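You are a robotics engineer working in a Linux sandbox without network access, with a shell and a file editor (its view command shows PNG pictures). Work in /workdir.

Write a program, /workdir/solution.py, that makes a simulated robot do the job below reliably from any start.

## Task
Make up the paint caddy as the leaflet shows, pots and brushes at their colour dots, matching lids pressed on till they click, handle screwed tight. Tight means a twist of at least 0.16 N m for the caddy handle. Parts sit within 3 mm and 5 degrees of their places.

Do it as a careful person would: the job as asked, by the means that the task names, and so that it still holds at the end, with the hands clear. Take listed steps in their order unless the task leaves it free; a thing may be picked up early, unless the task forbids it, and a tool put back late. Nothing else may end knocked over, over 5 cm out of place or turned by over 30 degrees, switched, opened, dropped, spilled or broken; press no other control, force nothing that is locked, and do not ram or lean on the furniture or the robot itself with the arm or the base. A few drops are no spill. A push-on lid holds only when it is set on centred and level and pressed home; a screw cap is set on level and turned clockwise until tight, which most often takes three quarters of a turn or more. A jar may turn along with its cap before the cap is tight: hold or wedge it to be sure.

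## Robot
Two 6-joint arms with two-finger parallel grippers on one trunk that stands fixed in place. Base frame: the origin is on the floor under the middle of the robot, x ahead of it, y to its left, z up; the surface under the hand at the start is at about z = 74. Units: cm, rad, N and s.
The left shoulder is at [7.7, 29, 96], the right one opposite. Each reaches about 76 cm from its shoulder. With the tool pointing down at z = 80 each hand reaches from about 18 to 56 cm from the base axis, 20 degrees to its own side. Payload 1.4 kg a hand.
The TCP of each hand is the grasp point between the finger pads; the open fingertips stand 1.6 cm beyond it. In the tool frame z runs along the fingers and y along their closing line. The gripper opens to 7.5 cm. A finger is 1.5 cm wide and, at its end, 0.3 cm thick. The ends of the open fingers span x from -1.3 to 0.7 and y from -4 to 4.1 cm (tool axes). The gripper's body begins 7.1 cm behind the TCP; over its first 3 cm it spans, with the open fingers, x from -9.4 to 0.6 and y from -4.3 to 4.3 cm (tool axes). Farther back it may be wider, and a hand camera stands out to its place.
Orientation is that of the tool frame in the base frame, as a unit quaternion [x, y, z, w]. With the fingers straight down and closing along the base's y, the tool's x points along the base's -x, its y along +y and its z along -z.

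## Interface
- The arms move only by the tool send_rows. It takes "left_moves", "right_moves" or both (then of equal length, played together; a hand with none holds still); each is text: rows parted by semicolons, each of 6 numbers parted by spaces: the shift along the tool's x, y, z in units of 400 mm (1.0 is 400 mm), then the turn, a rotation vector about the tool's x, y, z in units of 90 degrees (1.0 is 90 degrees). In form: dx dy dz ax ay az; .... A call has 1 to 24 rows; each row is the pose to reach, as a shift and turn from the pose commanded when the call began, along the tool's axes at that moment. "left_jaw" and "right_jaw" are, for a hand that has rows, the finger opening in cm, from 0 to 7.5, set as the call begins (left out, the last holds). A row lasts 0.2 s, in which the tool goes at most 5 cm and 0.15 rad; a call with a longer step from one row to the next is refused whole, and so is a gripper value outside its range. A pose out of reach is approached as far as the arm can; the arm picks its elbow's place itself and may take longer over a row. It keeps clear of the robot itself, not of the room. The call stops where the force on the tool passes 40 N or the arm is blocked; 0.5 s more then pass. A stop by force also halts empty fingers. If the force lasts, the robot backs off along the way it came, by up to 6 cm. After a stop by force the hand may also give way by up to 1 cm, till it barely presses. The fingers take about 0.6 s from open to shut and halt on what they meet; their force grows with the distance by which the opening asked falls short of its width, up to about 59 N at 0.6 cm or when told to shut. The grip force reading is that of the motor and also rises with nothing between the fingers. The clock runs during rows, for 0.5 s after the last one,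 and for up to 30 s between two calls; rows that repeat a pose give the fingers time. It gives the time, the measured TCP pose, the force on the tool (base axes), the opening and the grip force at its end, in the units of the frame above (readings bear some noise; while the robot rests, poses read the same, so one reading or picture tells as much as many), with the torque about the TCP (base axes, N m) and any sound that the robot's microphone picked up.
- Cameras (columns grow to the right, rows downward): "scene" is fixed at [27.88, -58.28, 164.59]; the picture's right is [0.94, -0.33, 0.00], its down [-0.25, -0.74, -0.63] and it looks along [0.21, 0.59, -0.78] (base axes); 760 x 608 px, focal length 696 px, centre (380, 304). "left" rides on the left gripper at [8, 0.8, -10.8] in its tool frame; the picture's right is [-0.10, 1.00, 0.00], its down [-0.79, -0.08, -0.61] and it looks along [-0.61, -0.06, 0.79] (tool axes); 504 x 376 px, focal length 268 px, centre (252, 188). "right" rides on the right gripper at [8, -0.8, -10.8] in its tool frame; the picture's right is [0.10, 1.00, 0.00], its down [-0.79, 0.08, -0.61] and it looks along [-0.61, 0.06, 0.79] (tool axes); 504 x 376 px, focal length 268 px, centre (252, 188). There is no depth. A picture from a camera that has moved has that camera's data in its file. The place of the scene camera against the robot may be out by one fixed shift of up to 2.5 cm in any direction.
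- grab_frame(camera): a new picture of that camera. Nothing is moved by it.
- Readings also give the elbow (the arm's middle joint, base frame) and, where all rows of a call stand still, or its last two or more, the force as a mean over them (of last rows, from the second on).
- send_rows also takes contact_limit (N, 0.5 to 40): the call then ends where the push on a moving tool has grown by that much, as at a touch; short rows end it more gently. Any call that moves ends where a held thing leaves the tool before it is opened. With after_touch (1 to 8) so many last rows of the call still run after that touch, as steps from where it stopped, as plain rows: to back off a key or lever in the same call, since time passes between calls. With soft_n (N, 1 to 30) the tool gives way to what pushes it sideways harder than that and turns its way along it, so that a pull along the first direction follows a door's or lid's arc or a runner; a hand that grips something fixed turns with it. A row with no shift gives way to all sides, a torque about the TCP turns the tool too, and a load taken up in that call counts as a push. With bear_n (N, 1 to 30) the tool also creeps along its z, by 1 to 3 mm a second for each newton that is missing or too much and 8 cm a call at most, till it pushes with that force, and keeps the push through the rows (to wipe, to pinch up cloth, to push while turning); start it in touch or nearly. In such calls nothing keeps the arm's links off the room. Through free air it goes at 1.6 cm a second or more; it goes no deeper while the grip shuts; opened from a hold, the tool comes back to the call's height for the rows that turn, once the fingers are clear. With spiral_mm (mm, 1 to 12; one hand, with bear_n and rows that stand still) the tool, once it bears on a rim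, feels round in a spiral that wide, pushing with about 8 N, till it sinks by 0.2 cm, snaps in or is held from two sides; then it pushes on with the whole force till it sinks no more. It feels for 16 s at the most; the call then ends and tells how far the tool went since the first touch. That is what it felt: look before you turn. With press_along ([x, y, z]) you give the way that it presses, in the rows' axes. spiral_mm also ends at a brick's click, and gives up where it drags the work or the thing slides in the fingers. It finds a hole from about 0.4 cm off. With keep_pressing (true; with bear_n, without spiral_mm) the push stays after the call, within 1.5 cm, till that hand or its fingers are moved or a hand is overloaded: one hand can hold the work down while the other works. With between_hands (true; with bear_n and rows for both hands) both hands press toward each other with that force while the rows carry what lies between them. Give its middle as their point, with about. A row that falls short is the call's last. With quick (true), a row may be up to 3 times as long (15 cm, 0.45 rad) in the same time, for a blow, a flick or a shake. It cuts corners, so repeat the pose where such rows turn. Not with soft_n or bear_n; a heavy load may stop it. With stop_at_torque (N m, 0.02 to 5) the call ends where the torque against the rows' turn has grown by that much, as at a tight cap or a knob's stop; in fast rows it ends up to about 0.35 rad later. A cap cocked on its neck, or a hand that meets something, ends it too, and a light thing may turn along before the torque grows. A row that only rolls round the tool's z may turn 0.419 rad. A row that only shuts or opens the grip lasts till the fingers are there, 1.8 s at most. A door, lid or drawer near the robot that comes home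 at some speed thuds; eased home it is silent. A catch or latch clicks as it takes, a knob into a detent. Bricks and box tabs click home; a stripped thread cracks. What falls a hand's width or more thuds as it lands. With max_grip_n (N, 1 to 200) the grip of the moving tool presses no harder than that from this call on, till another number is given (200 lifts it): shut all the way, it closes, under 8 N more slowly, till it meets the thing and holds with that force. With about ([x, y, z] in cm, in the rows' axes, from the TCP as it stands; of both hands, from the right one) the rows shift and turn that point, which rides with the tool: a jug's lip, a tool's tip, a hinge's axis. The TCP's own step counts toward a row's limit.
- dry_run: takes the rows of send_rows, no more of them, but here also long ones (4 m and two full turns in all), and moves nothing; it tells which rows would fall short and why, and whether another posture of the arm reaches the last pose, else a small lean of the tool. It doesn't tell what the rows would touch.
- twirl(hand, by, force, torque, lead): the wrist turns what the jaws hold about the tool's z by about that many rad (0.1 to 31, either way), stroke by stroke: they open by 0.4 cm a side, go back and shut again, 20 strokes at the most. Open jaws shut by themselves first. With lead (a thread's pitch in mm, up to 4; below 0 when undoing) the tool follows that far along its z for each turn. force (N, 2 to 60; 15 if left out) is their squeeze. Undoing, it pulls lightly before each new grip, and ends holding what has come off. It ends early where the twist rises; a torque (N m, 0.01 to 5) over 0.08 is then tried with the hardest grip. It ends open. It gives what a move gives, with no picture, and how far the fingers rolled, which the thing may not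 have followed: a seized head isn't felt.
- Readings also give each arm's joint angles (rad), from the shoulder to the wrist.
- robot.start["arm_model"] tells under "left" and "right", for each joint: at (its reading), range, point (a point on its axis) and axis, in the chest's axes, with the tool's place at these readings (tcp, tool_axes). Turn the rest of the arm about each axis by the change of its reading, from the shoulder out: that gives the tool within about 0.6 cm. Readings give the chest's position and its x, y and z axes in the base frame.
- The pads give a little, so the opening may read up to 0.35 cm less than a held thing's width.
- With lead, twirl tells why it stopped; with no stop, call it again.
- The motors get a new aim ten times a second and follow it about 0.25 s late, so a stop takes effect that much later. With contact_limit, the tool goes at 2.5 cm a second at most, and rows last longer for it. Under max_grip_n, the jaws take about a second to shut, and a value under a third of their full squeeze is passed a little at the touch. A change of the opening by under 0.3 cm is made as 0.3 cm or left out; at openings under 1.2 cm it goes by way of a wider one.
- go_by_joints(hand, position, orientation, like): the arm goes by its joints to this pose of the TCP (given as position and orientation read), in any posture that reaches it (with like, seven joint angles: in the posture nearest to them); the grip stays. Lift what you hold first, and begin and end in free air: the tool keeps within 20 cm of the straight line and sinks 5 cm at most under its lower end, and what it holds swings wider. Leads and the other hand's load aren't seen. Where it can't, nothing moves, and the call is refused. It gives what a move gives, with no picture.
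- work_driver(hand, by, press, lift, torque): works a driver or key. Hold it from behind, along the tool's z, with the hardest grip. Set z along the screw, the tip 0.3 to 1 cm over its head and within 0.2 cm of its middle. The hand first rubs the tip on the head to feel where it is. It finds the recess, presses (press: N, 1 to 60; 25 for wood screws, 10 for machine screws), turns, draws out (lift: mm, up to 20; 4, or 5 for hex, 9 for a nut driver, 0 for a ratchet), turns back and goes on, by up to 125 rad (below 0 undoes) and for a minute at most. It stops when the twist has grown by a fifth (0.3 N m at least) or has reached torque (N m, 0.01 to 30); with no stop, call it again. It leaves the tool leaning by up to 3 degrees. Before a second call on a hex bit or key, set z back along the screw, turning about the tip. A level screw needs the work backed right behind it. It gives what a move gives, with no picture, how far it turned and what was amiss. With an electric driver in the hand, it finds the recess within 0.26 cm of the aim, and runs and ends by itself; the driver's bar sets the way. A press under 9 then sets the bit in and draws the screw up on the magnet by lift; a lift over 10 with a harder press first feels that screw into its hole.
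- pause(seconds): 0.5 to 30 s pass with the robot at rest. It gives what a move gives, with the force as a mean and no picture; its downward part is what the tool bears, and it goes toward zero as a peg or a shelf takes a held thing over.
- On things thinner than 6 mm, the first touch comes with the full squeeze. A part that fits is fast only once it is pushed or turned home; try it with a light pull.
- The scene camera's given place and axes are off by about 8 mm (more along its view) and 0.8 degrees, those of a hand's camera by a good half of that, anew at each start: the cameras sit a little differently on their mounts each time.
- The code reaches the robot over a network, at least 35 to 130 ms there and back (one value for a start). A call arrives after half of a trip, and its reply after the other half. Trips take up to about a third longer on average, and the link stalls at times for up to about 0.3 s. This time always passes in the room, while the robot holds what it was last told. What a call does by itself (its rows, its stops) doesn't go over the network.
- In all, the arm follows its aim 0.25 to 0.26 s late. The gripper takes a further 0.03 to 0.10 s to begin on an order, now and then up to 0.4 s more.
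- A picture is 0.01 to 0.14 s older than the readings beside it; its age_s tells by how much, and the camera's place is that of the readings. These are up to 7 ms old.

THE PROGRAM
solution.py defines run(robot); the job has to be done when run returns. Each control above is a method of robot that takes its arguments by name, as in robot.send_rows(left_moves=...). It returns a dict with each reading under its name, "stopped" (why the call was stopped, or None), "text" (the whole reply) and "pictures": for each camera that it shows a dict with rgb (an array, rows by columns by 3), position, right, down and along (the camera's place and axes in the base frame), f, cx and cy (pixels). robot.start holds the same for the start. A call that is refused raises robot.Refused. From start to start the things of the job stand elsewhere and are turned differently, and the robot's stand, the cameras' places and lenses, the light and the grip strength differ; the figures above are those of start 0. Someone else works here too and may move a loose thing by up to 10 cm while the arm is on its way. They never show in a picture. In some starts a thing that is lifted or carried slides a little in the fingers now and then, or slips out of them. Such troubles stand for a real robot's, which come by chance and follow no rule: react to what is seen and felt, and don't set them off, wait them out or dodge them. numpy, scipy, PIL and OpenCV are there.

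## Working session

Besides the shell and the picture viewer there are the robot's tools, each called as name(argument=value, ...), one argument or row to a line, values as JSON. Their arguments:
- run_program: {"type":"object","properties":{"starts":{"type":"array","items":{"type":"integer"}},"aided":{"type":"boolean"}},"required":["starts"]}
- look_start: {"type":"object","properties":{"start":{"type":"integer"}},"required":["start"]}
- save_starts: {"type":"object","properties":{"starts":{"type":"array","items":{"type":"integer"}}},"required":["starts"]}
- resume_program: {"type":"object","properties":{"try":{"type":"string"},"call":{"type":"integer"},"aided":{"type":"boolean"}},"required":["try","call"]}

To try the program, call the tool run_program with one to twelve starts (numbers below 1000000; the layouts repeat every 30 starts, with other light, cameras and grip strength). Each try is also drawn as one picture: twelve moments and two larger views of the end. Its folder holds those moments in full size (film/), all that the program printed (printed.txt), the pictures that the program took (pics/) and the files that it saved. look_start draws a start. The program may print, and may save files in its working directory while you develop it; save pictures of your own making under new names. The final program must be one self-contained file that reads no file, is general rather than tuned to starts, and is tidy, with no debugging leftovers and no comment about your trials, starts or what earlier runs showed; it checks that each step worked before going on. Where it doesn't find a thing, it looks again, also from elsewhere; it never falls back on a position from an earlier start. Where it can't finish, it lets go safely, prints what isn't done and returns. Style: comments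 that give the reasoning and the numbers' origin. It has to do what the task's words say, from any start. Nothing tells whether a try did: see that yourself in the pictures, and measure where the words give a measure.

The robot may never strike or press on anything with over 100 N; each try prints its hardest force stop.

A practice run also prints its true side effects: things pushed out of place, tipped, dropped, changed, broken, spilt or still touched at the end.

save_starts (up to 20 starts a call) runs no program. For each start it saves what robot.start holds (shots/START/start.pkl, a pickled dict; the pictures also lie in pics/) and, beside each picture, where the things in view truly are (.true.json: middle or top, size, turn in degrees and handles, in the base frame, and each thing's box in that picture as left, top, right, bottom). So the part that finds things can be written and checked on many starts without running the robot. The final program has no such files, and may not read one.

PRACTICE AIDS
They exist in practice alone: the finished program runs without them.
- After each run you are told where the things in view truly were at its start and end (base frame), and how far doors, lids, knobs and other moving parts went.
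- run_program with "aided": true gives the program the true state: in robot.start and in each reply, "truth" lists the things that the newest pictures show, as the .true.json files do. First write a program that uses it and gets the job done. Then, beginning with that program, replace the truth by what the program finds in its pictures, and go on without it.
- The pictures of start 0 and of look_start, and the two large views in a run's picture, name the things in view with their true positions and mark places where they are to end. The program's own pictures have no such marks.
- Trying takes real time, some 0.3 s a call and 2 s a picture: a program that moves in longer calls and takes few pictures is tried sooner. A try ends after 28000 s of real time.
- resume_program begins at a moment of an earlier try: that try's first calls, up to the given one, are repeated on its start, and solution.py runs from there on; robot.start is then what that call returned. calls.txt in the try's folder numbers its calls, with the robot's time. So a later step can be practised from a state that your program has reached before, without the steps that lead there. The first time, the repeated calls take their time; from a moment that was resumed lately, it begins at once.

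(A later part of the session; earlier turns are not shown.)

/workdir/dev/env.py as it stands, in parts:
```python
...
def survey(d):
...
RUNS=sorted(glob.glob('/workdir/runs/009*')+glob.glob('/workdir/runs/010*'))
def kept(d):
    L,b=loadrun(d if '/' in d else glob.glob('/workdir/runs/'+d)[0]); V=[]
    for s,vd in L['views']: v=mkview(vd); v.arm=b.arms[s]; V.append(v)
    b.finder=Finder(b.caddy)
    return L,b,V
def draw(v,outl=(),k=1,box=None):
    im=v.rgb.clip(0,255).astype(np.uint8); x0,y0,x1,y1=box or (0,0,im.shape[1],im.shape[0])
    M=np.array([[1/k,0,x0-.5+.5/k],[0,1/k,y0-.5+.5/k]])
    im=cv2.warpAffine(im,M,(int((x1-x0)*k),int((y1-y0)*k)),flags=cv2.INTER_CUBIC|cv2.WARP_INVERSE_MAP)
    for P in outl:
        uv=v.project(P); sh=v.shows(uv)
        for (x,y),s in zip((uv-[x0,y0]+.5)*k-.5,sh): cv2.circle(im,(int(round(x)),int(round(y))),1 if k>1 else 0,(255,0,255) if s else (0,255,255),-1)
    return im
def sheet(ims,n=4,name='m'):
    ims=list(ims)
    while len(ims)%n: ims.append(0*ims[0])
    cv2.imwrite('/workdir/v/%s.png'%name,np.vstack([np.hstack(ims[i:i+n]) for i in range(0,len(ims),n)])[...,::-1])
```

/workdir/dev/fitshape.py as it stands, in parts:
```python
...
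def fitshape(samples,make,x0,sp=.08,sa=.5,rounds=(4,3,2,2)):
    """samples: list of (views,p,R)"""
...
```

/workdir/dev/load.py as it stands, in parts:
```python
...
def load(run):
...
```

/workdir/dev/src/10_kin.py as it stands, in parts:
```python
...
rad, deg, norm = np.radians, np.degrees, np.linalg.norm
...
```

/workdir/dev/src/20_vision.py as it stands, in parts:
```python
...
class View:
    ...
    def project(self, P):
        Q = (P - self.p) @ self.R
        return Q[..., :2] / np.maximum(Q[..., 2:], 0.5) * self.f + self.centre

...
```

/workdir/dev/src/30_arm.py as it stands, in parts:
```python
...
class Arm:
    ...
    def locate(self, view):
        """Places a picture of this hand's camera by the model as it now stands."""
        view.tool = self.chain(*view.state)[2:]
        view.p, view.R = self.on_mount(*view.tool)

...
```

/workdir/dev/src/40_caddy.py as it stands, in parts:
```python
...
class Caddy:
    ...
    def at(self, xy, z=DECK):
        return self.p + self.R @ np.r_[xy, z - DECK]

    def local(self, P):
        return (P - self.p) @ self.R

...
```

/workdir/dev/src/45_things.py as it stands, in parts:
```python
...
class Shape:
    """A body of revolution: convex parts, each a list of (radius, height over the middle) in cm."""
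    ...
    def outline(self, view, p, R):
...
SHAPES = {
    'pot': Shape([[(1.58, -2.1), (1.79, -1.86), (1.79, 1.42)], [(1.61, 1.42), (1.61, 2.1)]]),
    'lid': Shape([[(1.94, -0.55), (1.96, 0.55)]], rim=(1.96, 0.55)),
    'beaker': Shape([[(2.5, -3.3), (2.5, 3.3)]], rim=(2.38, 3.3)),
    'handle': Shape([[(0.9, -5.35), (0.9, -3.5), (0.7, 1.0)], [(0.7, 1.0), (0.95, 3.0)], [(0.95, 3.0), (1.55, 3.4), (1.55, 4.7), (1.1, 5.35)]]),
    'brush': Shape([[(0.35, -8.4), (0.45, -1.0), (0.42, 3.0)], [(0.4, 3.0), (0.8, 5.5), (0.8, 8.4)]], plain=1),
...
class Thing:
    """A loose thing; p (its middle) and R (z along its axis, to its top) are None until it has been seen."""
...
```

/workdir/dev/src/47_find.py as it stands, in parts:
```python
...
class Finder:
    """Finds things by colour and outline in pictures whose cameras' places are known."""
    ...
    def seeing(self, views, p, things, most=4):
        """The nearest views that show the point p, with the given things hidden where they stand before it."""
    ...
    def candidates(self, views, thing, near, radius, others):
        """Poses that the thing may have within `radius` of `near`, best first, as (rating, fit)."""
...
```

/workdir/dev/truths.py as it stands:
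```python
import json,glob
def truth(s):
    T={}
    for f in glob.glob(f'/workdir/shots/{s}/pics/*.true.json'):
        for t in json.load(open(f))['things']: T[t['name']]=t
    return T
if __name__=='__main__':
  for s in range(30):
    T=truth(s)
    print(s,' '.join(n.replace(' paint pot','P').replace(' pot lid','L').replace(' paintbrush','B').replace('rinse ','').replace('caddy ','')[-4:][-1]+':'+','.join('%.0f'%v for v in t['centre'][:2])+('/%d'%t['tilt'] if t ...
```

```bash
cd /workdir/dev; cat src/70_bench.py src/80_skills.py aid.py expC.py env.py log.py build.sh
```

```text
# ---------------------------------------------------------------- the work place

class Bench:
    """What is known of the work place, and the arms' ways through it."""

    def __init__(self, robot):
        self.robot = robot
        self.arms = {side: Arm(robot, side) for side in ('left', 'right')}
        self.caddy = None
        self.things = {(kind, colour): Thing(kind, colour) for kind, colour in KIT}
        self.rack = []
        self.finder = None
        self.surveyed = False

    def other(self, arm):
        return self.arms['left' if arm.side == 'right' else 'right']

    def fixtures(self):
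        # The robot's own shelf reaches to x = 15 and z = 91.
        found = [Box(np.zeros(3), np.eye(3), (-20, -45, 60), (16, 45, 92))]
        if self.caddy:
            c = self.caddy
            found.append(Box(c.p, c.R, (*DECK_BOX[0], -4), (*DECK_BOX[1], 0), ground=True))
            found.append(Box(c.p, c.R, (*MAT_BOX[0], -6), (*MAT_BOX[1], MAT - DECK), ground=True))
            found.append(Box(c.p, c.R, (22, -50, -4), (40, 50, 40)))  # the leaflet's stand behind the mat
            found += [Ball(c.at(STUD, DECK + 0.8), 0.5), Ball(c.at(PEG, MAT + 0.9), 0.45)]
        if not self.surveyed:
            found.append(Box(np.zeros(3), np.eye(3), (18, -70, 60), (90, 80, 83)))
            found.append(Box(np.zeros(3), np.eye(3), (55, -45, 60), (90, 0, 93)))
        return found + self.rack

    def loose(self, but=()):
        return [thing for thing in self.things.values() if thing.p is not None and thing.held is None and thing not in but]

    def obstacles(self, arm, but=()):
        other = self.other(arm)
        p, R = other.pose()
        found = [Ball(p + R @ b[:3], b[3]) for b in np.array([(-1, 0, -1, 5), (-4, 0, -8, 8), (-4, 0, -15, 5), (8, 0, -12, 3)])]
        found += [Ball(middle, radius + 1) for middle, radius in zip(*arm_balls(other, other.q))]
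        return found + self.fixtures() + self.loose(but)

    def travel(self, arm, goal, jaw=None, but=()):
        gap = arm.gap if jaw is None else max(jaw, arm.gap)
        path = route(arm, goal, self.obstacles(arm, but), gap)
        arm.move(path, jaw=jaw)

    def park(self, arm):
        """Draws the arm back to its own side, clear of the other's work and of the table."""
        side = np.sign(arm.kin.base[1])
        goal = arm.kin.solve(arm.kin.base + [24, 16 * side, 5], aim(35 * side, 5))
        if np.abs(goal - arm.q).max() > 0.1:
            self.travel(arm, goal)

    def viewpoint(self, arm, target, distance, slope, swing=0, roll=0, room=3.0):
        """Readings at which the camera sees `target` in the free half of its picture, from about that distance, that
        many degrees off the vertical and that far round from the line to the shoulder."""
        radial = deg(np.arctan2(*(target - arm.kin.base)[1::-1]))
        grid = np.stack(np.meshgrid(np.arange(-60, 61, 15), np.arange(-30, 41, 6), (-10, 0, 10), (0.85, 1, 1.15, 1.35, 1.6), indexing='ij'), -1).reshape(-1, 4)
        sight = unit(arm.mount[1] @ [0, -0.2, 1])  # 11 degrees above the picture's middle, as the fingers fill the bottom
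        R = aim(radial + swing + grid[:, 0], slope - deg(np.arccos(sight[2])) + grid[:, 1], roll + grid[:, 2])
        q = arm.readings_for(target - R @ arm.mount[0] - (R @ sight) * distance * grid[:, 3:], R)
        cost = (grid[:, 0] / 30) ** 2 + (grid[:, 1] / 14) ** 2 + (grid[:, 2] / 15) ** 2 + (np.log(grid[:, 3]) / 0.22) ** 2
        order = [i for i in np.argsort(cost + 1000 * (arm.kin.margin(q) < 0.06))[:240]]
        for some in np.array_split(order, 6):
            good = (arm.kin.margin(q[some]) >= 0.06) & (clearance(arm, q[some], hand_balls(arm, arm.gap), self.obstacles(arm)) > room)
            if good.any():
                return q[some][good][0]
        raise Trouble('no place to look from')

    def look(self, arm, rough=False):
        """A picture; where it shows the caddy, it also refines the arm's model."""
        view = arm.look()
        view.caddy = self.caddy
        if self.caddy:
            free = view.covered(self.blocking())
            fit = self.caddy.measure(free, False)
            if rough and fit.matched < 0.8 * fit.visible:
                fit = max(fit, self.caddy.measure(free, True), key=lambda fit: fit.matched)
            if fit.matched > max(50, 0.6 * fit.visible):
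                arm.note(view, fit, self.caddy.p, self.caddy.R)
                arm.locate(view)
                # What the model still misses is the same for the caddy and the hand in this picture, and drops out.
                free.p, free.R = view.p, view.R
                view.caddy = copy.copy(self.caddy)
                view.caddy.p, view.caddy.R = align([free], self.caddy.outline, self.caddy.p, self.caddy.R, spread(0.15, 0.25), (3, 2, 2), 7)[:2]
            if DEBUG > 1: print('  look', arm.side, fit.matched, fit.visible, (view.caddy.at((0,0)) - self.caddy.p).round(2))
        return view

    def blocking(self, but=()):
        for arm in self.arms.values():
            if arm.load:
                arm.load.p, arm.load.R = arm.load_pose()
        return [hull for thing in self.things.values() if thing.p is not None and thing not in but for hull in thing.hulls()]

    def find_caddy(self):
        """Looks for the caddy from the scene camera and, if an arm is in the way, from the hands."""
        left, right = self.arms.values()
        for arm, y in ((None, 0), (left, 15), (right, -10), (left, 35), (right, -30)):
            if arm:
                self.park(self.other(arm))
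                self.travel(arm, self.viewpoint(arm, np.array([50, y, DECK]), 42, 35))
            view = arm.look() if arm else View(self.robot.grab_frame(camera='scene')['pictures']['scene'])
            score, xy, heading = Caddy.search(view, (50, 0), 45, rad(np.arange(-180, 180, 6)))
            caddy = Caddy(xy, heading)
            fit = caddy.measure(view, True)
            if score > 0.4 and fit.matched > max(200, 0.7 * fit.visible):
                ray = fit.p - view.p
                self.caddy = Caddy((view.p + ray * (DECK - view.p[2]) / ray[2])[:2], np.arctan2(fit.R[1, 0], fit.R[0, 0]))
                self.finder = Finder(self.caddy)
                return
        raise Trouble('the caddy is not to be seen')

    def calibrate(self, arm):
        """Looks at the caddy in postures that differ in every joint, with the fingers at several openings."""
        self.park(self.other(arm))
        middle = self.caddy.at(DECK_BOX.mean(0))
        views = []
        for distance, slope, swing, roll, jaw in ((40, 35, 0, 0, 7.5), (36, 30, 40, 15, 3.5), (30, 55, 20, -20, 0.0),
                                                  (34, 35, -40, -10, 5.5), (42, 60, -15, 20, 1.5), (28, 35, 0, 0, 0.0)):
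            self.travel(arm, self.viewpoint(arm, middle, distance, slope, swing, roll), jaw)
            views.append(self.look(arm, rough=True))
            if len(views) in (1, 4, 6):
                arm.fit_fingers(views)
        if len(arm.sightings) < 4:
            raise Trouble('the %s hand does not see the caddy well enough' % arm.side)
        return views


# ---------------------------------------------------------------- handling

class Hands(Bench):
    """Picking up, carrying and putting in."""

    def rests(self, thing):
        """Poses on free, flat ground where the thing can be set down to be taken anew."""
        caddy, size = self.caddy, thing.size
        P = np.stack(np.meshgrid(np.arange(27, 54, 4.0), np.arange(-45, 56, 4.0), [0.0]), -1).reshape(-1, 3)
        P[:, 2] = caddy.ground(P)
        others = [o for o in self.fixtures() + self.loose([thing]) if not getattr(o, 'ground', False)]
        room = np.min([o.distance(P + UP) for o in others] + [-caddy.inside(P, DECK_BOX), np.abs(caddy.inside(P, MAT_BOX)) + 1.5], 0)
        spots = []
        for p in P[np.argsort(-room)][:np.sum(room > size + 2)]:
            if all(norm(p - spot) > 9 for spot in spots):
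                spots.append(p)
        poses = []
        if thing.kind in ('pot', 'lid', 'beaker'):
            poses += [(p + thing.shape.half * UP, np.eye(3)) for p in spots]
        if thing.R[2, 2] < 0.7 or not poses:
            poses += [(p + height * UP, R) for p in spots for height, R in thing.lying(12)]
        return poses

    def set_down(self, arm, p, R, azimuth):
        R = R @ rot('z', rad(azimuth))
        self.travel(arm, arm.path(*arm.tool_for(p + 3 * UP, R)))
        self.feel(arm, self.look(arm))
        arm.move(arm.line(*arm.tool_for(p + 0.5 * UP, R)))
        arm.press(arm.line(*arm.tool_for(p - 0.1 * UP, R), 0.3), arm.load.held[0], -1.5 * UP)
        if DEBUG: print('  down', (arm.load_pose()[0] - p).round(2))
        self.let_go(arm)

    def approach(self, arm, p, R, jaw=None, but=(), back=5.0):
        self.travel(arm, arm.path(p + back * way_out(R), R), jaw, but)

    def pick(self, arm, thing, lean, azimuth):
        grip = GRIPS[thing.kind]
        held = in_hand(thing, np.array(lean))

        def tool():
            R = thing.R @ aim(azimuth, lean)
            return thing.p - R @ held[0], R
        self.approach(arm, *tool(), jaw=min(grip.width + OPENING + 1, 7.5))
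        view = self.look(arm)
        views = [view.covered(self.blocking([thing]))]
        fit = align(views, thing.shape.outline, thing.p, thing.R, spread((0.3, 0.3, 0.1), 2), (7, 5, 3, 2, 2))
        if DEBUG: print('  pre', fit.matched, fit.visible, (fit.p - thing.p).round(2), 'rating %.2f' % self.finder.rating(views, thing, fit.p, fit.R))
        thing.p, thing.R = fit.p, fit.R
        p, R = tool()
        arm.move(arm.line(p + 1.5 * way_out(R), R), jaw=grip.width + OPENING)
        arm.move(arm.line(p, R))
        arm.trim(np.zeros(3), p, 0.12, 2)
        if DEBUG: print('  at', (arm.pose()[0] - p).round(2))
        arm.grip(0, max_grip_n=grip.force)
        arm.send([arm.command] * 3)
        if DEBUG: print('  gap', arm.gap, arm.reply[arm.side + '_gripper_force'])
        p, R = arm.pose()
        thing.held, arm.load = ((R.T @ (thing.p - p)) * [1, 0, 1], held[1]), thing
        arm.move(arm.line(p + grip.lift * UP, R))
        self.feel(arm, self.look(arm))

    def feel(self, arm, view):
        """Measures how the load lies in the fingers."""
        thing = arm.load
        view = copy.copy(view)
        view.p, view.R = arm.on_mount(np.zeros(3), np.eye(3))
        fit = align([view], thing.shape.outline, *thing.held, spread((0.5, 0.1, 0.5), (3, 8, 3)), (10, 7, 5, 3, 2, 2))
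        if DEBUG: print('  held', fit.matched, fit.visible, (fit.p - thing.held[0]).round(2), deg(rotvec(fit.R @ thing.held[1].T)).round(1))
        thing.held = fit.p, fit.R

    def let_go(self, arm):
        thing = arm.load
        thing.p, thing.R = arm.load_pose()
        arm.relax()
        arm.load = thing.held = None
        arm.grip(GRIPS[thing.kind].width + 1.0)
        arm.send([arm.command] * 2)
        p, R = arm.pose()
        arm.move(arm.line(p + 4 * way_out(R), R))

    def sink(self, arm, xy, azimuth, radius, tilt=10):
        """Puts a flat-bottomed round thing into a well that is hardly wider."""
        thing = arm.load
        r, half = thing.shape.radius, thing.shape.half
        R = self.caddy.R @ rot('z', rad(azimuth))
        ahead = R[:, 0]
        edge = np.array([-r, 0, -half])  # the near edge of its bottom, which is lowest when it leans toward the hand

        def tool(caddy, inside, height, lean):
            axes = R @ rot('y', -rad(lean))
            return arm.tool_for(caddy.at(xy, DECK + height) + (inside - radius) * ahead - axes @ edge, axes)
        self.travel(arm, arm.path(*tool(self.caddy, 0.4, 3, tilt)))
        view = self.look(arm)
        self.feel(arm, view)
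        caddy, point = view.caddy, thing.held[0] + thing.held[1] @ edge
        arm.move(arm.line(*tool(caddy, 0.4, 0.5, tilt)))
        goal = caddy.at(xy) + (0.4 - radius) * ahead
        arm.trim(point, goal, 0.1)

        def where():
            p, axes = arm.load_pose()
            at = (p + axes @ edge - caddy.at(xy)) @ R + [radius, 0, 0]
            return at.round(2), deg(rotvec(R.T @ axes)).round(1)
        if DEBUG: print('  over', *where())
        depth = 1.4
        for steps, down, back in ((((0.4, 0.2, tilt), (0.4, -0.1, tilt), (0.4, -0.3, tilt)), 1.5, 0),
                                  (((0.3, -0.35, tilt), (0.2, -0.4, tilt), (0.1, -0.5, tilt), (0.1, -0.6, tilt)), 2.5, 1.5),
                                  (((0.1, -0.7, 0.7 * tilt), (0.1, -0.8, 0.4 * tilt), (0.05, -1.0, 0), (0.05, -depth, 0)), 2.5, 0.5)):
            path = np.array([arm.path(*tool(caddy, *step)) for step in steps])
            arm.press(path, point, -down * UP - back * ahead)
            if DEBUG > 1: print('  in', *where())
        if DEBUG: print('  in', *where())
        return -where()[0][2] > depth - 0.5

    def cap(self, arm, xy, azimuth, offset=(0, 0), tilt=0):
        lid = arm.load
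        R = self.caddy.R @ rot('z', rad(azimuth))
        seat = 80.25

        def tool(caddy, height, lean=0):
            return arm.tool_for(caddy.at(xy, seat + height) + R @ np.r_[offset, 0], R @ rot('y', rad(lean)))
        self.travel(arm, arm.path(*tool(self.caddy, 3.0)))
        view = self.look(arm)
        self.feel(arm, view)
        caddy, point = view.caddy, lid.held[0]

        def where():
            p, axes = arm.load_pose()
            return ((p - caddy.at(xy, seat)) @ R).round(2), deg(rotvec(R.T @ axes)).round(1), np.round(arm.reply[arm.side + '_force'])
        arm.move(arm.line(*tool(caddy, 1.2, tilt)))
        arm.trim(point, caddy.at(xy) + R @ np.r_[offset, 0], 0.06)
        if DEBUG: print('  over', *where()); self.look(arm); tell(self, self.robot, ('lid', lid.colour), xy)
        for force, heights in ((1, (0.9, 0.6, 0.3, 0.3)), (3, (0.3, 0.2, 0.2))):
            arm.press(np.array([arm.path(*tool(caddy, h, tilt)) for h in heights]), point, -force * UP)
            if DEBUG: print('  on', force, *where())
        if DEBUG: self.look(arm); tell(self, self.robot, ('lid', lid.colour), xy)
        for force in (7, 11, 15, 20, 25, 31):
            arm.heard = ''
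            F = np.r_[np.linspace(3, force, 6)[1:], force, force, force, np.linspace(force, 3, 4)[1:]]
            arm.press(np.tile(arm.path(*tool(caddy, 0, tilt)), (len(F), 1)), point, -F[:, None] * UP)
            sound = [l for l in arm.heard.split('\n') if not l.startswith(('left', 'right', 'chest', 'clock'))]
            if DEBUG: print('  on', force, *where(), sound or '')
            if 'click' in arm.heard:
                break

ORG=np.array([54.7,29.4,DECK])
def tname(n): return tuple(n.replace('paint pot','pot').replace('pot lid','lid').replace('paintbrush','brush').replace('rinse','grey').replace('caddy','brown').split()[::-1])
def truths(robot):
    T={}
    for r in [robot.start]+[l['r'] for l in robot.log]:
        tr=r.get('truth') or []
        if isinstance(tr,dict): tr=tr.get('things',sum([v if isinstance(v,list) else v['things'] for v in tr.values()],[]))
        for t in tr: T[tname(t['name'])]=t
    return T
def world(b,robot):
    if not hasattr(b,'off'): b.off=truths(robot)['brush','orange']['centre'][1]
    return lambda c: b.caddy.p+b.caddy.R@(np.array(c)-ORG-[0,b.off,0])
def tell(b,robot,key,xy=None):
    t=truths(robot)[key]; p=b.caddy.local(world(b,robot)(t['centre']))
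    print('  TRUE',key,(p-np.r_[xy if xy is not None else (0,0),0]).round(2),'tilt',t['tilt'],'yaw',t['yaw'],t['foot_top_z'])
def fromtruth(b,robot):
    W=world(b,robot)
    for k,t in truths(robot).items():
        th=b.things[k]; th.p=W(t['centre']); y=rad(t['yaw']); tl=rad(t['tilt'])
        th.R=np.eye(3) if t['tilt']<8 else upright(np.array([np.sin(tl)*np.cos(y),np.sin(tl)*np.sin(y),np.cos(tl)]))
    b.surveyed=True
    b.rack=[Box(b.caddy.at((6.5,-29.4),MAT),b.caddy.R,(-1.5,-6,0),(1.5,6,3))]
def keep(b,robot):
    robot.save(caddy=(b.caddy.p,b.caddy.R),arms={s:dict(errors=a.errors,sightings=a.sightings,mount=a.mount,ff=tuple(a.finger_fit or ()),trail=a.trail) for s,a in b.arms.items()},views=getattr(b,'kept',[]))
_look=Bench.look
def look_(self,arm,rough=False):
    v=_look(self,arm,rough)
    self.__dict__.setdefault('kept',[]).append((arm.side,dict(rgb=v.rgb.astype(np.uint8),hidden=v.hidden,p=v.p,R=v.R,f=v.f,centre=v.centre,gap=v.gap,tool=v.tool,state=v.state,call=len(self.robot.log),
        load=arm.load and (arm.load.kind,arm.load.colour,arm.load.held),things={k:(t.p,t.R) for k,t in self.things.items()})))
    return v
Bench.look=look_
def retruth(b,robot,th):
    t=truths(robot)[th.kind,th.colour]; th.p=world(b,robot)(t['centre']); y=rad(t['yaw']); tl=rad(t['tilt'])
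    if t['tilt']<8: th.R=np.eye(3)
    elif t['tilt']<45:
        away=min((b.caddy.R@v for v in ring(1,4)),key=lambda v:b.caddy.inside(th.p+v,MAT_BOX)); th.R=upright(np.cos(tl)*UP+np.sin(tl)*away)
def bring(b,robot,th,goal,tilt):
    for _ in range(5):
        retruth(b,robot,th)
        h=plan(list(b.arms.values()),th,goal,tilt,b.fixtures()+b.loose([th]),lambda:b.rests(th))
        b.park(b.other(h.arm))
        R=th.R@aim(h.start,h.lean); b.approach(h.arm,th.p,R,7.0); b.look(h.arm); p=th.p.copy(); retruth(b,robot,th)
        if norm(p-th.p)>1: print('  MOVED',th.p-p); continue
        b.pick(h.arm,th,h.lean,h.start)
        if h.last: return h
        b.set_down(h.arm,h.p,h.R,h.end); b.look(h.arm)
def setup(b,robot):
    b.find_caddy()
    for s in ('right','left'): b.calibrate(b.arms[s])
    a=b.arms['left']; b.travel(a,b.viewpoint(a,b.caddy.at((-8,28),MAT),42,20)); b.look(a)
    b.travel(a,b.viewpoint(a,b.caddy.at((8,24),MAT),34,40)); b.look(a)
    a=b.arms['right']; b.travel(a,b.viewpoint(a,b.caddy.at((-10,-30),MAT),42,20)); b.look(a)
    fromtruth(b,robot)

DEBUG=1
def run(robot):
    global DEBUG
    np.set_printoptions(precision=2,suppress=True,linewidth=200)
    robot=Logged(robot); b=Hands(robot)
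    try:
        setup(b,robot)
        for c,xy in zip(PAINTS,WELLS):
            th=b.things['pot',c]
            h=bring(b,robot,th,(b.caddy.at(xy,DECK+.8),b.caddy.R),10); a=h.arm
            b.sink(a,xy,h.end,1.86)
            b.let_go(a); b.look(a); tell(b,robot,('pot',c),xy); th.p=b.caddy.at(xy,DECK); th.R=np.eye(3)
        DEBUG=1
        for c,xy,o in zip(PAINTS,WELLS,((0,0),(0,0),(.1,0),(0,.15),(.25,0),(0,.3))):
            th=b.things['lid',c]
            h=bring(b,robot,th,(b.caddy.at(xy,80.25),b.caddy.R),0); a=h.arm
            b.cap(a,xy,h.end,o)
            b.let_go(a); b.look(a); tell(b,robot,('lid',c),xy); th.p=b.caddy.at(xy,80.25); th.R=np.eye(3)
    except Exception:
        import traceback; traceback.print_exc()
    finally: keep(b,robot)

_run=run
def run(robot):
    import contextlib
    with open('out.txt','w') as f, contextlib.redirect_stdout(f), contextlib.redirect_stderr(f): _run(robot)
import sys,glob,pickle,time,json
for f in sorted(glob.glob('/workdir/dev/src/[1-8]*.py')): exec(compile(open(f).read(),f,'exec'))
from truths import truth
np.set_printoptions(precision=2,suppress=True,linewidth=200)
DEBUG=0
class Rb:
    def __init__(s,st): s.start=st
def mkview(d):
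    v=View.__new__(View); v.__dict__.update(d); v.rgb=v.rgb.astype(np.float32); return v
def loadrun(d):
    L=pickle.load(open(d+'/log.pkl','rb')); b=Bench(Rb(L['start']))
    b.caddy=Caddy(L['caddy'][0][:2],rotvec(L['caddy'][1])[2])
    for s,a in b.arms.items():
        A=L['arms'][s]; a.errors=A['errors']; a.sightings=A['sightings']; a.finger_fit=Fit(*A['ff']) if A['ff'] else None
    return L,b
ORG=np.array([54.7,29.4,DECK])
def survey(d):
    st=int(d.split('start')[1]); T=truth(st); L,b=loadrun(d); X=pickle.load(open(d+'/re.pkl','rb'))
    for s,a in b.arms.items(): a.errors=X['arms'][s]['errors']; a.sightings=X['arms'][s]['sightings']
    off=T['orange paintbrush']['centre'][1]
    for t in T.values(): t['p']=b.caddy.p+b.caddy.R@(np.array(t['centre'])-ORG-[0,off,0])
    T={n.replace('paint pot','pot').replace('pot lid','lid').replace('paintbrush','brush').replace('rinse','grey').replace('caddy','brown'):t for n,t in T.items()}
    V=[]
    for s,vd in X['V']: v=mkview(vd); v.arm=b.arms[s]; V.append(v)
    return b,V,T
RUNS=sorted(glob.glob('/workdir/runs/009*')+glob.glob('/workdir/runs/010*'))
def kept(d):
    L,b=loadrun(d if '/' in d else glob.glob('/workdir/runs/'+d)[0]); V=[]
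    for s,vd in L['views']: v=mkview(vd); v.arm=b.arms[s]; V.append(v)
    b.finder=Finder(b.caddy)
    return L,b,V
def draw(v,outl=(),k=1,box=None):
    im=v.rgb.clip(0,255).astype(np.uint8); x0,y0,x1,y1=box or (0,0,im.shape[1],im.shape[0])
    M=np.array([[1/k,0,x0-.5+.5/k],[0,1/k,y0-.5+.5/k]])
    im=cv2.warpAffine(im,M,(int((x1-x0)*k),int((y1-y0)*k)),flags=cv2.INTER_CUBIC|cv2.WARP_INVERSE_MAP)
    for P in outl:
        uv=v.project(P); sh=v.shows(uv)
        for (x,y),s in zip((uv-[x0,y0]+.5)*k-.5,sh): cv2.circle(im,(int(round(x)),int(round(y))),1 if k>1 else 0,(255,0,255) if s else (0,255,255),-1)
    return im
def sheet(ims,n=4,name='m'):
    ims=list(ims)
    while len(ims)%n: ims.append(0*ims[0])
    cv2.imwrite('/workdir/v/%s.png'%name,np.vstack([np.hstack(ims[i:i+n]) for i in range(0,len(ims),n)])[...,::-1])


import pickle, time
class Logged:
    def __init__(s,robot): s.r=robot; s.start=robot.start; s.Refused=robot.Refused; s.log=[]; s.note=None
    def __getattr__(s,name):
        def f(**kw):
            r=getattr(s.r,name)(**kw)
            q={k:v for k,v in r.items() if k!='pictures'}; q['pictures']={c:{a:b for a,b in p.items() if a!='rgb'} for c,p in r['pictures'].items()}
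            s.log.append(dict(call=name,kw=kw,r=q,note=s.note,t=time.time())); return r
        return f
    def save(s,**kw): pickle.dump(dict(start=s.start,log=s.log,**kw),open('log.pkl','wb'))
#!/bin/sh
cd /workdir/dev; cat src/[1-8]*.py log.py "$@" > ../solution.py; python -m py_compile ../solution.py && wc -l ../solution.py
```

View /workdir/start0/pics/000_scene.png

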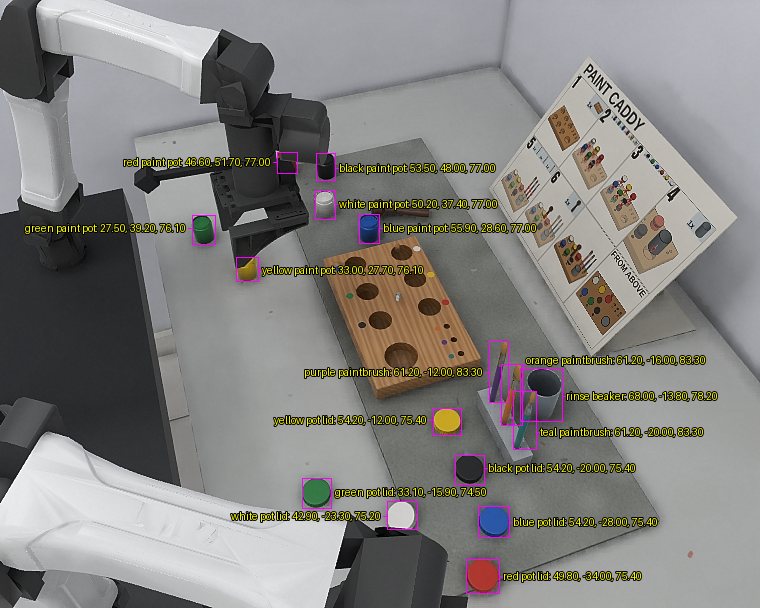

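```bash
cd /workdir/dev; cat ../runs/014_start0/out.txt; cat t17.py; cat t21.py; ls ../runs
```

```text
red pot plan 4.0 left 30 30 340 True
  pre 87 92 [0.19 0.12 0.15] rating 0.70
  at [0.05 0.02 0.03]
  gap 3.46 32.0
  held 72 72 [-0.08 -0.02  0.05] [ 1.3 -1.6 -1.1]
  held 41 69 [ 0.37  0.05 -0.81] [-0.6 -8.   0.1]
  over [ 0.3  -0.    0.65] [  0.2 -10.2  -0. ]
Traceback (most recent call last):
  File "solution.py", line 1481, in run
    b.sink(a,xy,h.end,1.86)
    ~~~~~~^^^^^^^^^^^^^^^^^
  File "solution.py", line 1368, in sink
    path = np.array([arm.path(*tool(caddy, *step)) for step in steps])
                     ~~~~~~~~^^^^^^^^^^^^^^^^^^^^^
  File "solution.py", line 500, in path
    raise Trouble('the way is out of reach')
<run_path>.Trouble: the way is out of reach
from env import *
L,b,V=kept(sys.argv[1]); ims=[]; print(len(V))
for i in eval(sys.argv[2]):
    v=V[i];o=[b.caddy.outline(v,b.caddy.p,b.caddy.R)[0]]
    for (k,c),(p,R) in v.things.items():
        if p is not None and (p-v.p)@v.R[:,2]>5: o.append(SHAPES[k].outline(v,p,R)[0])
    im=draw(v,o); cv2.putText(im,'%d %s'%(i,v.arm.side),(4,14),0,.5,(255,0,0)); ims.append(im)
sheet(ims)
from fitshape import *
S=[];E=[]
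for d in ('011_start0','011_start1','012_start0'):
    L,b,V=kept(d); off=[t for t in (L['start']['truth']) if t['name']=='orange paintbrush'][0]['centre'][1]
    for i,v in enumerate(V):
        if v.load and v.load[0]=='pot' and v.gap>3 and v.arm.side=='left':
            t=[t for t in L['log'][v.call-1]['r']['truth'] if t['name']==v.load[1]+' paint pot']
            if not t: continue
            p=b.caddy.p+b.caddy.R@(np.array(t[0]['centre'])-ORG-[0,off,0]); h=v.load[2]
            v.arm.locate(v); pm=v.tool[0]+v.tool[1]@h[0]; Rm=v.tool[1]@h[1]
            print(d,i,v.load[1],'true-model (tool)',(p-pm)@v.tool[1],'tilt',t[0]['tilt'],'%.1f'%deg(np.arccos(Rm[2,2])))
            v.hidden*=0
            if v.load[1] not in('white','black'): S.append(([v],p,Rm))
x,poses=fitshape(S,lambda x:Shape([[(x[0],-2.1),(x[1],-1.85),(x[2],x[3])],[(x[4],x[3]),(x[4],x[5])]]),[1.65,1.78,1.78,1.4,1.6,2.1],.1,3,(6,4,3,2,2,2))
002_start1
004_start0
005_start0
005_start2
006_start0
007_start0
008_start0
008_start1
009_start0
009_start2
010_start10
010_start13
010_start20
010_start22
010_start23
010_start25
010_start27
010_start28
010_start29
010_start3
010_start4
010_start8
011_start0
011_start1
012_start0
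013_start0
014_start0
```

```bash
cd /workdir/dev; cat > t23.py <<'EOF'
from env import *
L,b,V=kept(sys.argv[1]); ims=[]; print(len(V),[(i,v.load and v.load[:2]) for i,v in enumerate(V) if v.load])
for i in eval(sys.argv[2]):
    v=V[i];o=[]
    if v.load:
        h=v.load[2]; p,R=v.tool; o=[SHAPES[v.load[0]].outline(v,p+R@h[0],R@h[1])[0]]
    im=draw(v,o,2,(100,130,400,376)); cv2.putText(im,'%d %s'%(i,v.arm.side),(4,14),0,.5,(255,0,0)); ims.append(im)
sheet(ims,2)
EOF
python t23.py 014* "[-2,-1]"
```

```text
19 [(17, ('pot', 'red')), (18, ('pot', 'red'))]
```

View /workdir/v/m.png

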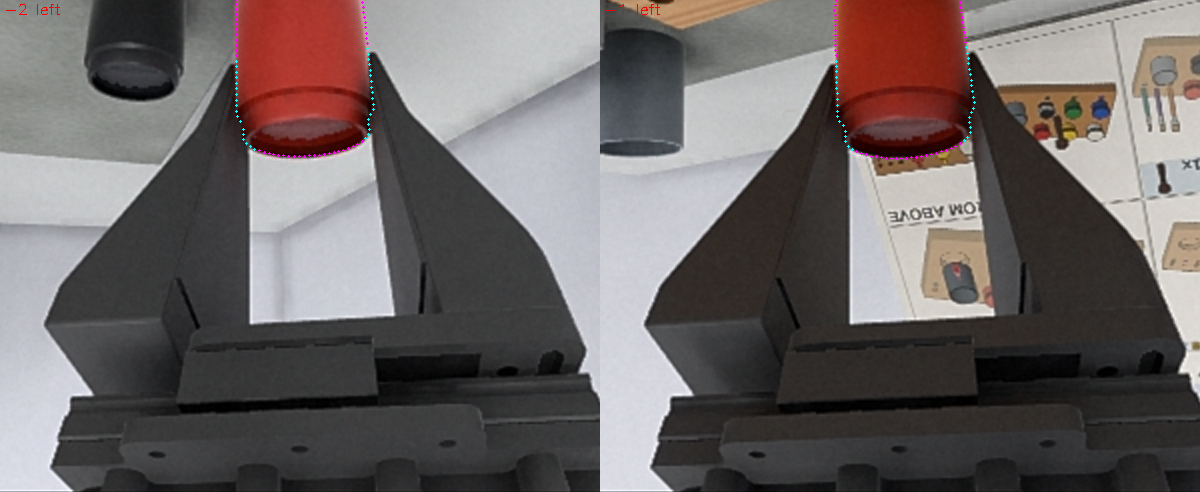

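```bash
cd /workdir/dev; cat truths.py; cat fitshape.py; cat > t24.py <<'EOF'
from env import *
for s in range(30):
    T=truth(s); o=T['orange paintbrush']['centre'][1] if 'orange paintbrush' in T else np.nan
    h=T.get('caddy handle'); k=T.get('rinse beaker')
    print(s,'caddy y %.1f'%(29.4+o), 'handle',h and (np.array(h['centre'])-[54.7,29.4+o,0]).round(1),h and (h['yaw'],h['tilt']),'beaker',k and (np.array(k['centre'])-[54.7,29.4+o,0]).round(1), [round(T[c+' paintbrush']['centre'][1]-o,1) for c in ('orange','purple','teal') if c+' paintbrush' in T])
EOF
python t24.py
```

```text
import json,glob
def truth(s):
    T={}
    for f in glob.glob(f'/workdir/shots/{s}/pics/*.true.json'):
        for t in json.load(open(f))['things']: T[t['name']]=t
    return T
if __name__=='__main__':
  for s in range(30):
    T=truth(s)
    print(s,' '.join(n.replace(' paint pot','P').replace(' pot lid','L').replace(' paintbrush','B').replace('rinse ','').replace('caddy ','')[-4:][-1]+':'+','.join('%.0f'%v for v in t['centre'][:2])+('/%d'%t['tilt'] if t['tilt'] else '')+('@%d'%t['yaw'] if 'handle' in n or t['tilt']>60 else '') for n,t in sorted(T.items(),key=lambda a:a[0].split()[-1]) if 'brush' not in n or 'orange' in n))
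from env import *
def sdist(v,shape,p,R,uv):
    best=np.full(len(uv),1e9)
    for cloud in shape.clouds:
        c=v.project(p+cloud@R.T); c=c[cv2.convexHull(c.astype(np.float32),returnPoints=False)[:,0]]
        e=np.roll(c,-1,0)-c; n=unit(np.c_[e[:,1],-e[:,0]])
        best=np.minimum(best,(uv@n.T-np.sum(c*n,1)).max(1))
    return best
def fitshape(samples,make,x0,sp=.08,sa=.5,rounds=(4,3,2,2)):
    """samples: list of (views,p,R)"""
    x=np.array(x0,float); poses=[(p,R) for _,p,R in samples]
    for reach in rounds:
        sh=make(x); H=np.eye(len(x))/.5**2; g=np.zeros(len(x)); keep=[]; ms=[]
        shs=[make(x+.01*e) for e in np.eye(len(x))]
        for (views,p0,R0),(p,R) in zip(samples,poses):
            Js=[];rs=[]
            for v in views:
                rim=sh.rim; sh.rim=None; P,n,_=sh.outline(v,p,R); sh.rim=rim; uv=v.project(P); k=v.shows(uv)
                if k.sum()<5: continue
                m,st=find_edges(v,uv[k],n[k],reach,None); obs=(uv[k]+m[:,None]*n[k])[st>6]
                if len(obs)<5: continue
                r=sdist(v,sh,p,R,obs)
                J=[(sdist(v,s,p,R,obs)-r)/.01 for s in shs]+[(sdist(v,sh,p+.01*e,R,obs)-r)/.01 for e in np.eye(3)]+[(sdist(v,sh,p,turn(.003*e)@R,obs)-r)/.003 for e in np.eye(3)]
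                Js.append(np.array(J).T); rs.append(r)
            if not Js: keep.append(None); continue
            J=np.vstack(Js); r=np.concatenate(rs); w=1/(1+(r/(reach/3))**2)/.8**2; ms.append(np.median(np.abs(r)))
            A=(J.T*w)@J; bb=-(J.T*w)@r; n=len(x); Pr=spread(sp,sa); A[n:,n:]+=Pr; bb[n:]-=Pr@np.r_[p-p0,rotvec(R@R0.T)]
            Ci=np.linalg.inv(A[n:,n:]); H+=A[:n,:n]-A[:n,n:]@Ci@A[n:,:n]; g+=bb[:n]-A[:n,n:]@Ci@bb[n:]; keep.append((Ci,A[n:,:n],bb[n:]))
        dx=np.linalg.solve(H,g); x=x+dx
        for i,k in enumerate(keep):
            if k: d=k[0]@(k[2]-k[1]@dx); poses[i]=poses[i][0]+d[:3],turn(d[3:])@poses[i][1]
        print(np.round(x,3),'miss %.2f'%np.median(ms),'mean shift',np.mean([a[0]-s[1] for a,s in zip(poses,samples)],0))
    print('sd',np.sqrt(np.diag(np.linalg.inv(H))).round(3))
    return x,poses
def resting(kind,maxd=34,upr=True):
    S=[]
    for d in RUNS:
        b,V,T=survey(d); F=Finder(b.caddy)
        for v in V: v.arm.locate(v)
        ths={}
        for k in KIT:
            t=Thing(*k)
            if t.name in T: t.p=T[t.name]['p']; t.R=np.eye(3); t.tilt=T[t.name]['tilt']; ths[t.name]=t
        for t in ths.values():
            if t.kind==kind and t.tilt<2 and t.colour not in ('white',):
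                vs=[v for v in F.seeing(V,t.p,[o for o in ths.values() if o is not t],6) if norm(v.p-t.p)<maxd]
                if vs: S.append((vs,t.p,t.R))
    return S
if __name__=='__main__':
    S=resting('pot'); print(len(S))
    fitshape(S,lambda x:Shape([[(x[0],-2.1),(x[1],-1.8),(x[2],x[3])],[(x[4],x[3]),(x[4],x[5])]]),[1.7,1.75,1.8,1.3,1.66,2.1])
    S=resting('lid'); print(len(S))
    fitshape(S,lambda x:Shape([[(x[0],-.5),(x[1],x[2])]]),[2,2,.6])
    S=resting('beaker',40); print(len(S))
    fitshape(S,lambda x:Shape([[(x[0],-3.3),(x[1],x[2])]]),[2.5,2.5,3.3])
    S=resting('brush',40); print(len(S))
    S=[([v.covered([p+np.array(list(itertools.product((-1.6,1.6),(-2,2),(-8.4,-5.2)))),p+np.array(list(itertools.product((-.8,.8),(-.8,.8),(3.2,8.4))))]) for v in vs],p,R) for vs,p,R in S]
    fitshape(S,lambda x:Shape([[(x[0],-8.4),(x[1],-3),(x[2],0),(x[3],3),(x[3],5)]]),[.3,.42,.45,.4])
0 caddy y 13.4 handle None None beaker [ 13.3 -27.2  78.2] [0.0, 4.0, -4.0]
1 caddy y 13.4 handle None None beaker [ 16.5 -41.7  78.2] [0.0, 4.0, -4.0]
2 caddy y 8.4 handle None None beaker [ 14.  -44.1  78.2] [0.0, 4.0, -4.0]
3 caddy y 13.4 handle None None beaker [ 12.2 -27.2  78.2] [0.0, 4.0, -4.0]
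4 caddy y 3.4 handle None None beaker [ 11.6 -39.8  78.2] [0.0, 4.0, -4.0]
5 caddy y 8.4 handle None None beaker [ 11.6 -35.3  78.2] [0.0, 4.0, -4.0]
6 caddy y 13.4 handle None None beaker [ 13.6 -42.   78.2] [0.0, 4.0, -4.0]
7 caddy y 18.4 handle None None beaker [ 14.  -39.4  78.2] [0.0, 4.0, -4.0]
8 caddy y 13.4 handle None None beaker [ 14.6 -39.7  78.2] [0.0, 4.0, -4.0]
9 caddy y 13.4 handle None None beaker [ 15.2 -32.6  78.2] [0.0, 4.0, -4.0]
10 caddy y 18.4 handle None None beaker [ 16.4 -28.5  78.2] [0.0, 4.0, -4.0]
11 caddy y 3.4 handle None None beaker [ 12.4 -33.7  78.2] [0.0, 4.0, -4.0]
12 caddy y 18.4 handle None None beaker [ 15.8 -32.7  78.2] [0.0, 4.0, -4.0]
13 caddy y 13.4 handle None None beaker [ 12.3 -27.7  78.2] [0.0, 4.0, -4.0]
14 caddy y 13.4 handle None None beaker [ 12.8 -39.7  78.2] [0.0, 4.0, -4.0]
15 caddy y 3.4 handle None None beaker [ 15.4 -38.6  78.2] [0.0, 4.0, -4.0]
16 caddy y 3.4 handle None None beaker [ 12.1 -41.7  78.2] [0.0, 4.0, -4.0]
17 caddy y 13.4 handle None None beaker [ 14.2 -36.8  78.2] [0.0, 4.0, -4.0]
18 caddy y 13.4 handle None None beaker [ 11.6 -40.3  78.2] [0.0, 4.0, -4.0]
19 caddy y 13.4 handle None None beaker [  9.5 -39.3  78.2] [0.0, 4.0, -4.0]
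20 caddy y 13.4 handle [ 7.6 27.7 76.2] (8.0, 86) beaker [ 15.3 -41.2  78.2] [0.0, 4.0, -4.0]
21 caddy y 13.4 handle [ 6.6 26.1 76.2] (-129.0, 86) beaker [ 17.  -37.8  78.2] [0.0, 4.0, -4.0]
22 caddy y 8.4 handle None None beaker [ 13.4 -40.7  78.2] [0.0, 4.0, -4.0]
23 caddy y 13.4 handle None None beaker [ 16.3 -36.2  78.2] [0.0, 4.0, -4.0]
24 caddy y 13.4 handle None None beaker [ 13.8 -47.7  78.2] [0.0, 4.0, -4.0]
25 caddy y 18.4 handle None None beaker [  7.5 -38.9  78.2] [0.0, 4.0, -4.0]
26 caddy y 13.4 handle None None beaker [ 10.1 -44.4  78.2] [0.0, 4.0, -4.0]
27 caddy y 13.4 handle None None beaker [  6.4 -38.9  78.2] [0.0, 4.0, -4.0]
28 caddy y 8.4 handle [12.9 22.5 76.2] (-127.0, 86) beaker [ 10.7 -46.3  78.2] [0.0, 4.0, -4.0]
29 caddy y 23.4 handle None None beaker [  7.3 -39.6  78.2] [0.0, 4.0, -4.0]
```

```bash
cd /workdir/dev; cat > t25.py <<'EOF'
from fitshape import *
ims=[]
for d in RUNS:
    b,V,T=survey(d); L=pickle.load(open(d+'/log.pkl','rb'))
    for v in V: v.arm.locate(v)
    F=Finder(b.caddy); th=Thing('handle','brown')
    c=F.candidates(V,th,b.caddy.at((11,26)),12,[])
    if not c: print(d,'none'); continue
    r,f=c[0]; print(d,'%.2f'%r,b.caddy.local(f.p),f.R[:,2],T.get('brown handle',{}).get('centre'))
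    v=F.seeing(V,f.p,[],1)[0]; u,w=v.project(f.p).astype(int)
    ims.append(draw(v,[th.shape.outline(v,f.p,f.R)[0]],2.5,(u-70,w-55,u+70,w+55)))
sheet(ims,4)
EOF
python t25.py
```

```text
/workdir/runs/009_start0 0.56 [ 8.68 18.74 -2.11] [-0.93  0.37  0.1 ] None
/workdir/runs/009_start2 0.48 [11.06 19.94 -1.92] [ 0.16 -0.99  0.05] None
/workdir/runs/010_start10 0.62 [ 6.57 24.98 -2.2 ] [-0.49  0.87  0.06] None
/workdir/runs/010_start13 0.47 [16.16 22.77 -1.95] [-1.   -0.04  0.08] None
/workdir/runs/010_start20 0.51 [ 7.21 27.54 -1.79] [-0.99 -0.13  0.08] [62.3, 41.1, 76.2]
/workdir/runs/010_start22 0.61 [11.15 20.05 -2.25] [ 0.31 -0.94  0.13] None
/workdir/runs/010_start23 0.67 [ 6.95 20.67  2.01] [ 0. -0.  1.] None
/workdir/runs/010_start25 0.54 [15.5  26.69 -2.46] [ 0.6  -0.8   0.07] None
/workdir/runs/010_start27 0.56 [ 9.18 28.39 -2.1 ] [-0.7  -0.72  0.06] None
/workdir/runs/010_start28 0.62 [12.65 22.47 -1.93] [0.55 0.83 0.07] [67.6, 30.9, 76.2]
/workdir/runs/010_start29 0.37 [ 6.05 20.14 -2.46] [0.25 0.96 0.1 ] None
/workdir/runs/010_start3 0.33 [13.67 24.97 -2.26] [-0.96  0.25  0.14] None
/workdir/runs/010_start4 0.62 [ 7.07 29.46 -1.88] [ 0.53 -0.84  0.1 ] None
/workdir/runs/010_start8 0.51 [ 7.82 25.88 -1.84] [ 0.44 -0.9   0.08] None
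```

View /workdir/v/m.png

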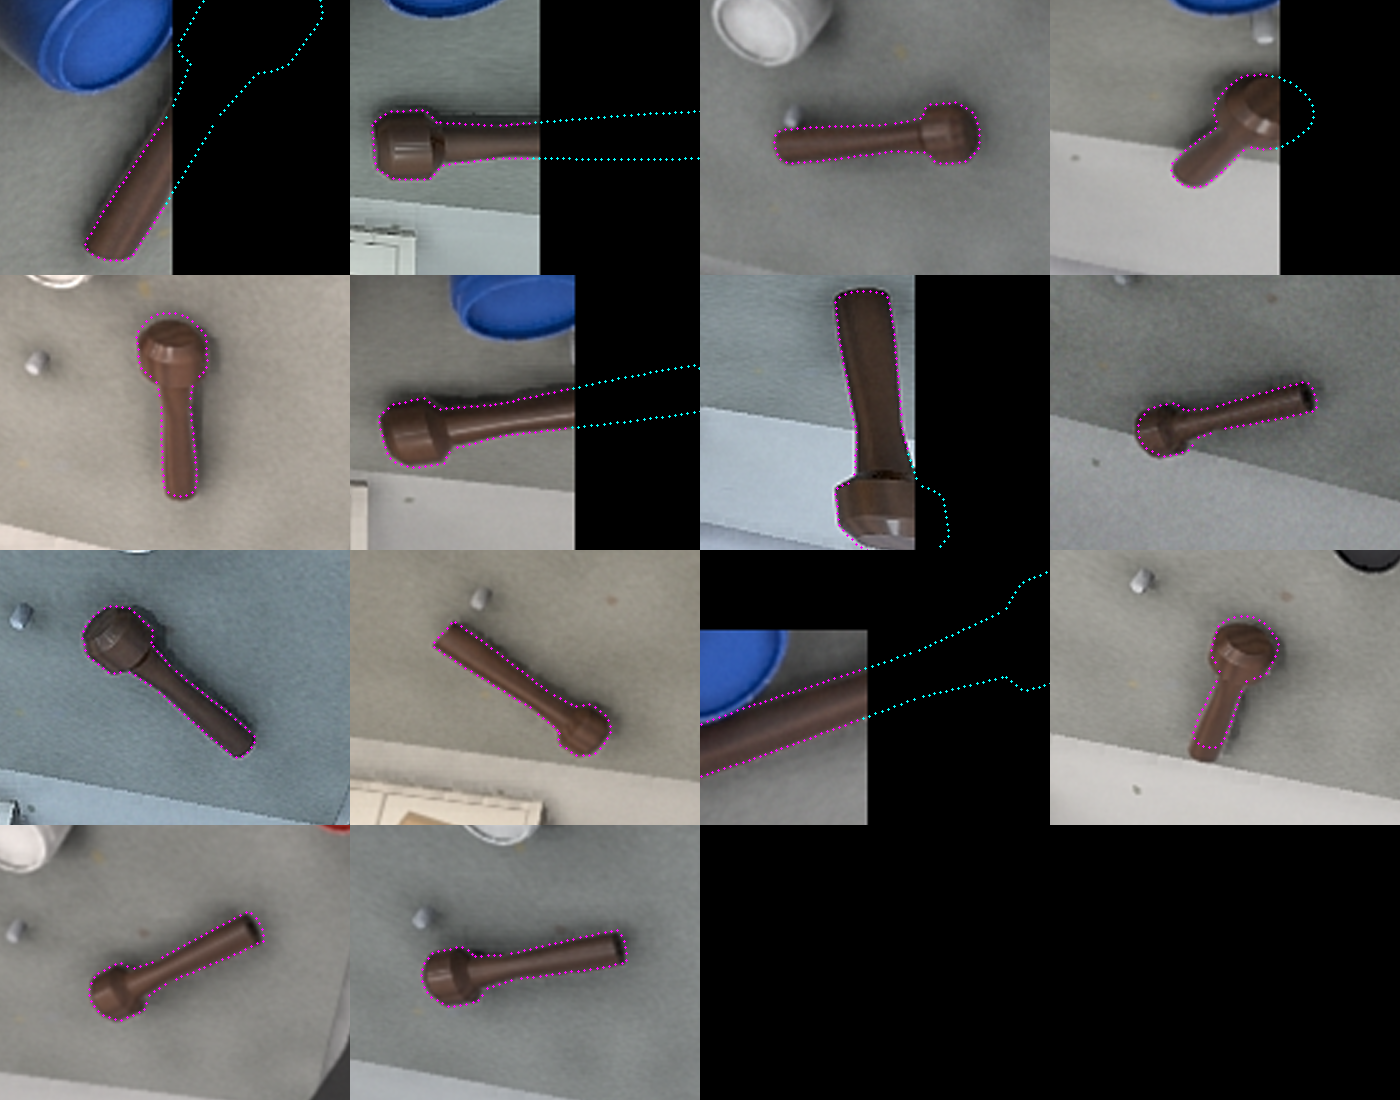

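```bash
cd /workdir/dev; cat > t26.py <<'EOF'
from fitshape import *
ims=[];S=[]
for d in RUNS:
    if d.endswith(('t23','t29','start3')): continue
    b,V,T=survey(d)
    for v in V: v.arm.locate(v)
    F=Finder(b.caddy); th=Thing('handle','brown')
    c=F.candidates(V,th,b.caddy.at((11,26)),12,[])
    r,f=c[0]
    vs=[v for v in F.seeing(V,f.p,[],6) if norm(v.p-f.p)<38]
    if vs: S.append((vs,f.p,f.R))
print(len(S))
mk=lambda x:Shape([[(x[0],-5.35),(x[1],-2.5),(x[2],1.0)],[(x[2],1.0),(x[3],x[4])],[(x[3],x[4]),(x[5],x[6]),(x[5],x[7]),(x[8],x[9])]])
x,poses=fitshape(S,mk,[.88,.88,.7,.9,2.4,1.55,3.0,4.7,1.0,5.35],.3,2,(4,4,3,3,2,2,2,2))
for (vs,_,_),(p,R) in zip(S,poses):
    v=vs[0]; u,w=v.project(p).astype(int); print(p,R[:,2])
    ims.append(draw(v,[mk(x).outline(v,p,R)[0]],2.5,(u-70,w-55,u+70,w+55)))
sheet(ims,4)
EOF
python t26.py
```

```text
2
[0.88 0.88 0.7  0.77 2.42 1.52 3.09 4.89 0.93 5.21] miss 0.53 mean shift [-0.11 -0.06  0.17]
[0.89 0.87 0.69 0.77 2.42 1.52 3.1  4.82 0.93 5.21] miss 0.43 mean shift [-0.15 -0.08  0.24]
[0.89 0.88 0.69 0.76 2.42 1.51 3.12 4.83 0.94 5.24] miss 0.35 mean shift [-0.13 -0.07  0.23]
[0.89 0.88 0.7  0.75 2.39 1.51 3.16 4.83 0.96 5.26] miss 0.35 mean shift [-0.12 -0.07  0.23]
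[0.88 0.89 0.69 0.75 2.29 1.51 3.12 4.78 0.97 5.22] miss 0.27 mean shift [-0.1  -0.05  0.2 ]
[0.89 0.89 0.7  0.74 2.23 1.51 3.12 4.73 0.97 5.2 ] miss 0.28 mean shift [-0.09 -0.05  0.2 ]
[0.89 0.88 0.69 0.74 2.3  1.52 3.13 4.69 1.01 5.18] miss 0.29 mean shift [-0.09 -0.05  0.2 ]
[0.89 0.88 0.7  0.75 2.25 1.52 3.11 4.63 1.01 5.16] miss 0.27 mean shift [-0.09 -0.06  0.2 ]
sd [0.03 0.02 0.03 0.08 0.31 0.03 0.16 0.16 0.27 0.23]
[62.35 29.91 76.59] [-0.93  0.35  0.11]
[62.41 43.06 76.71] [-0.99 -0.15  0.06]
```

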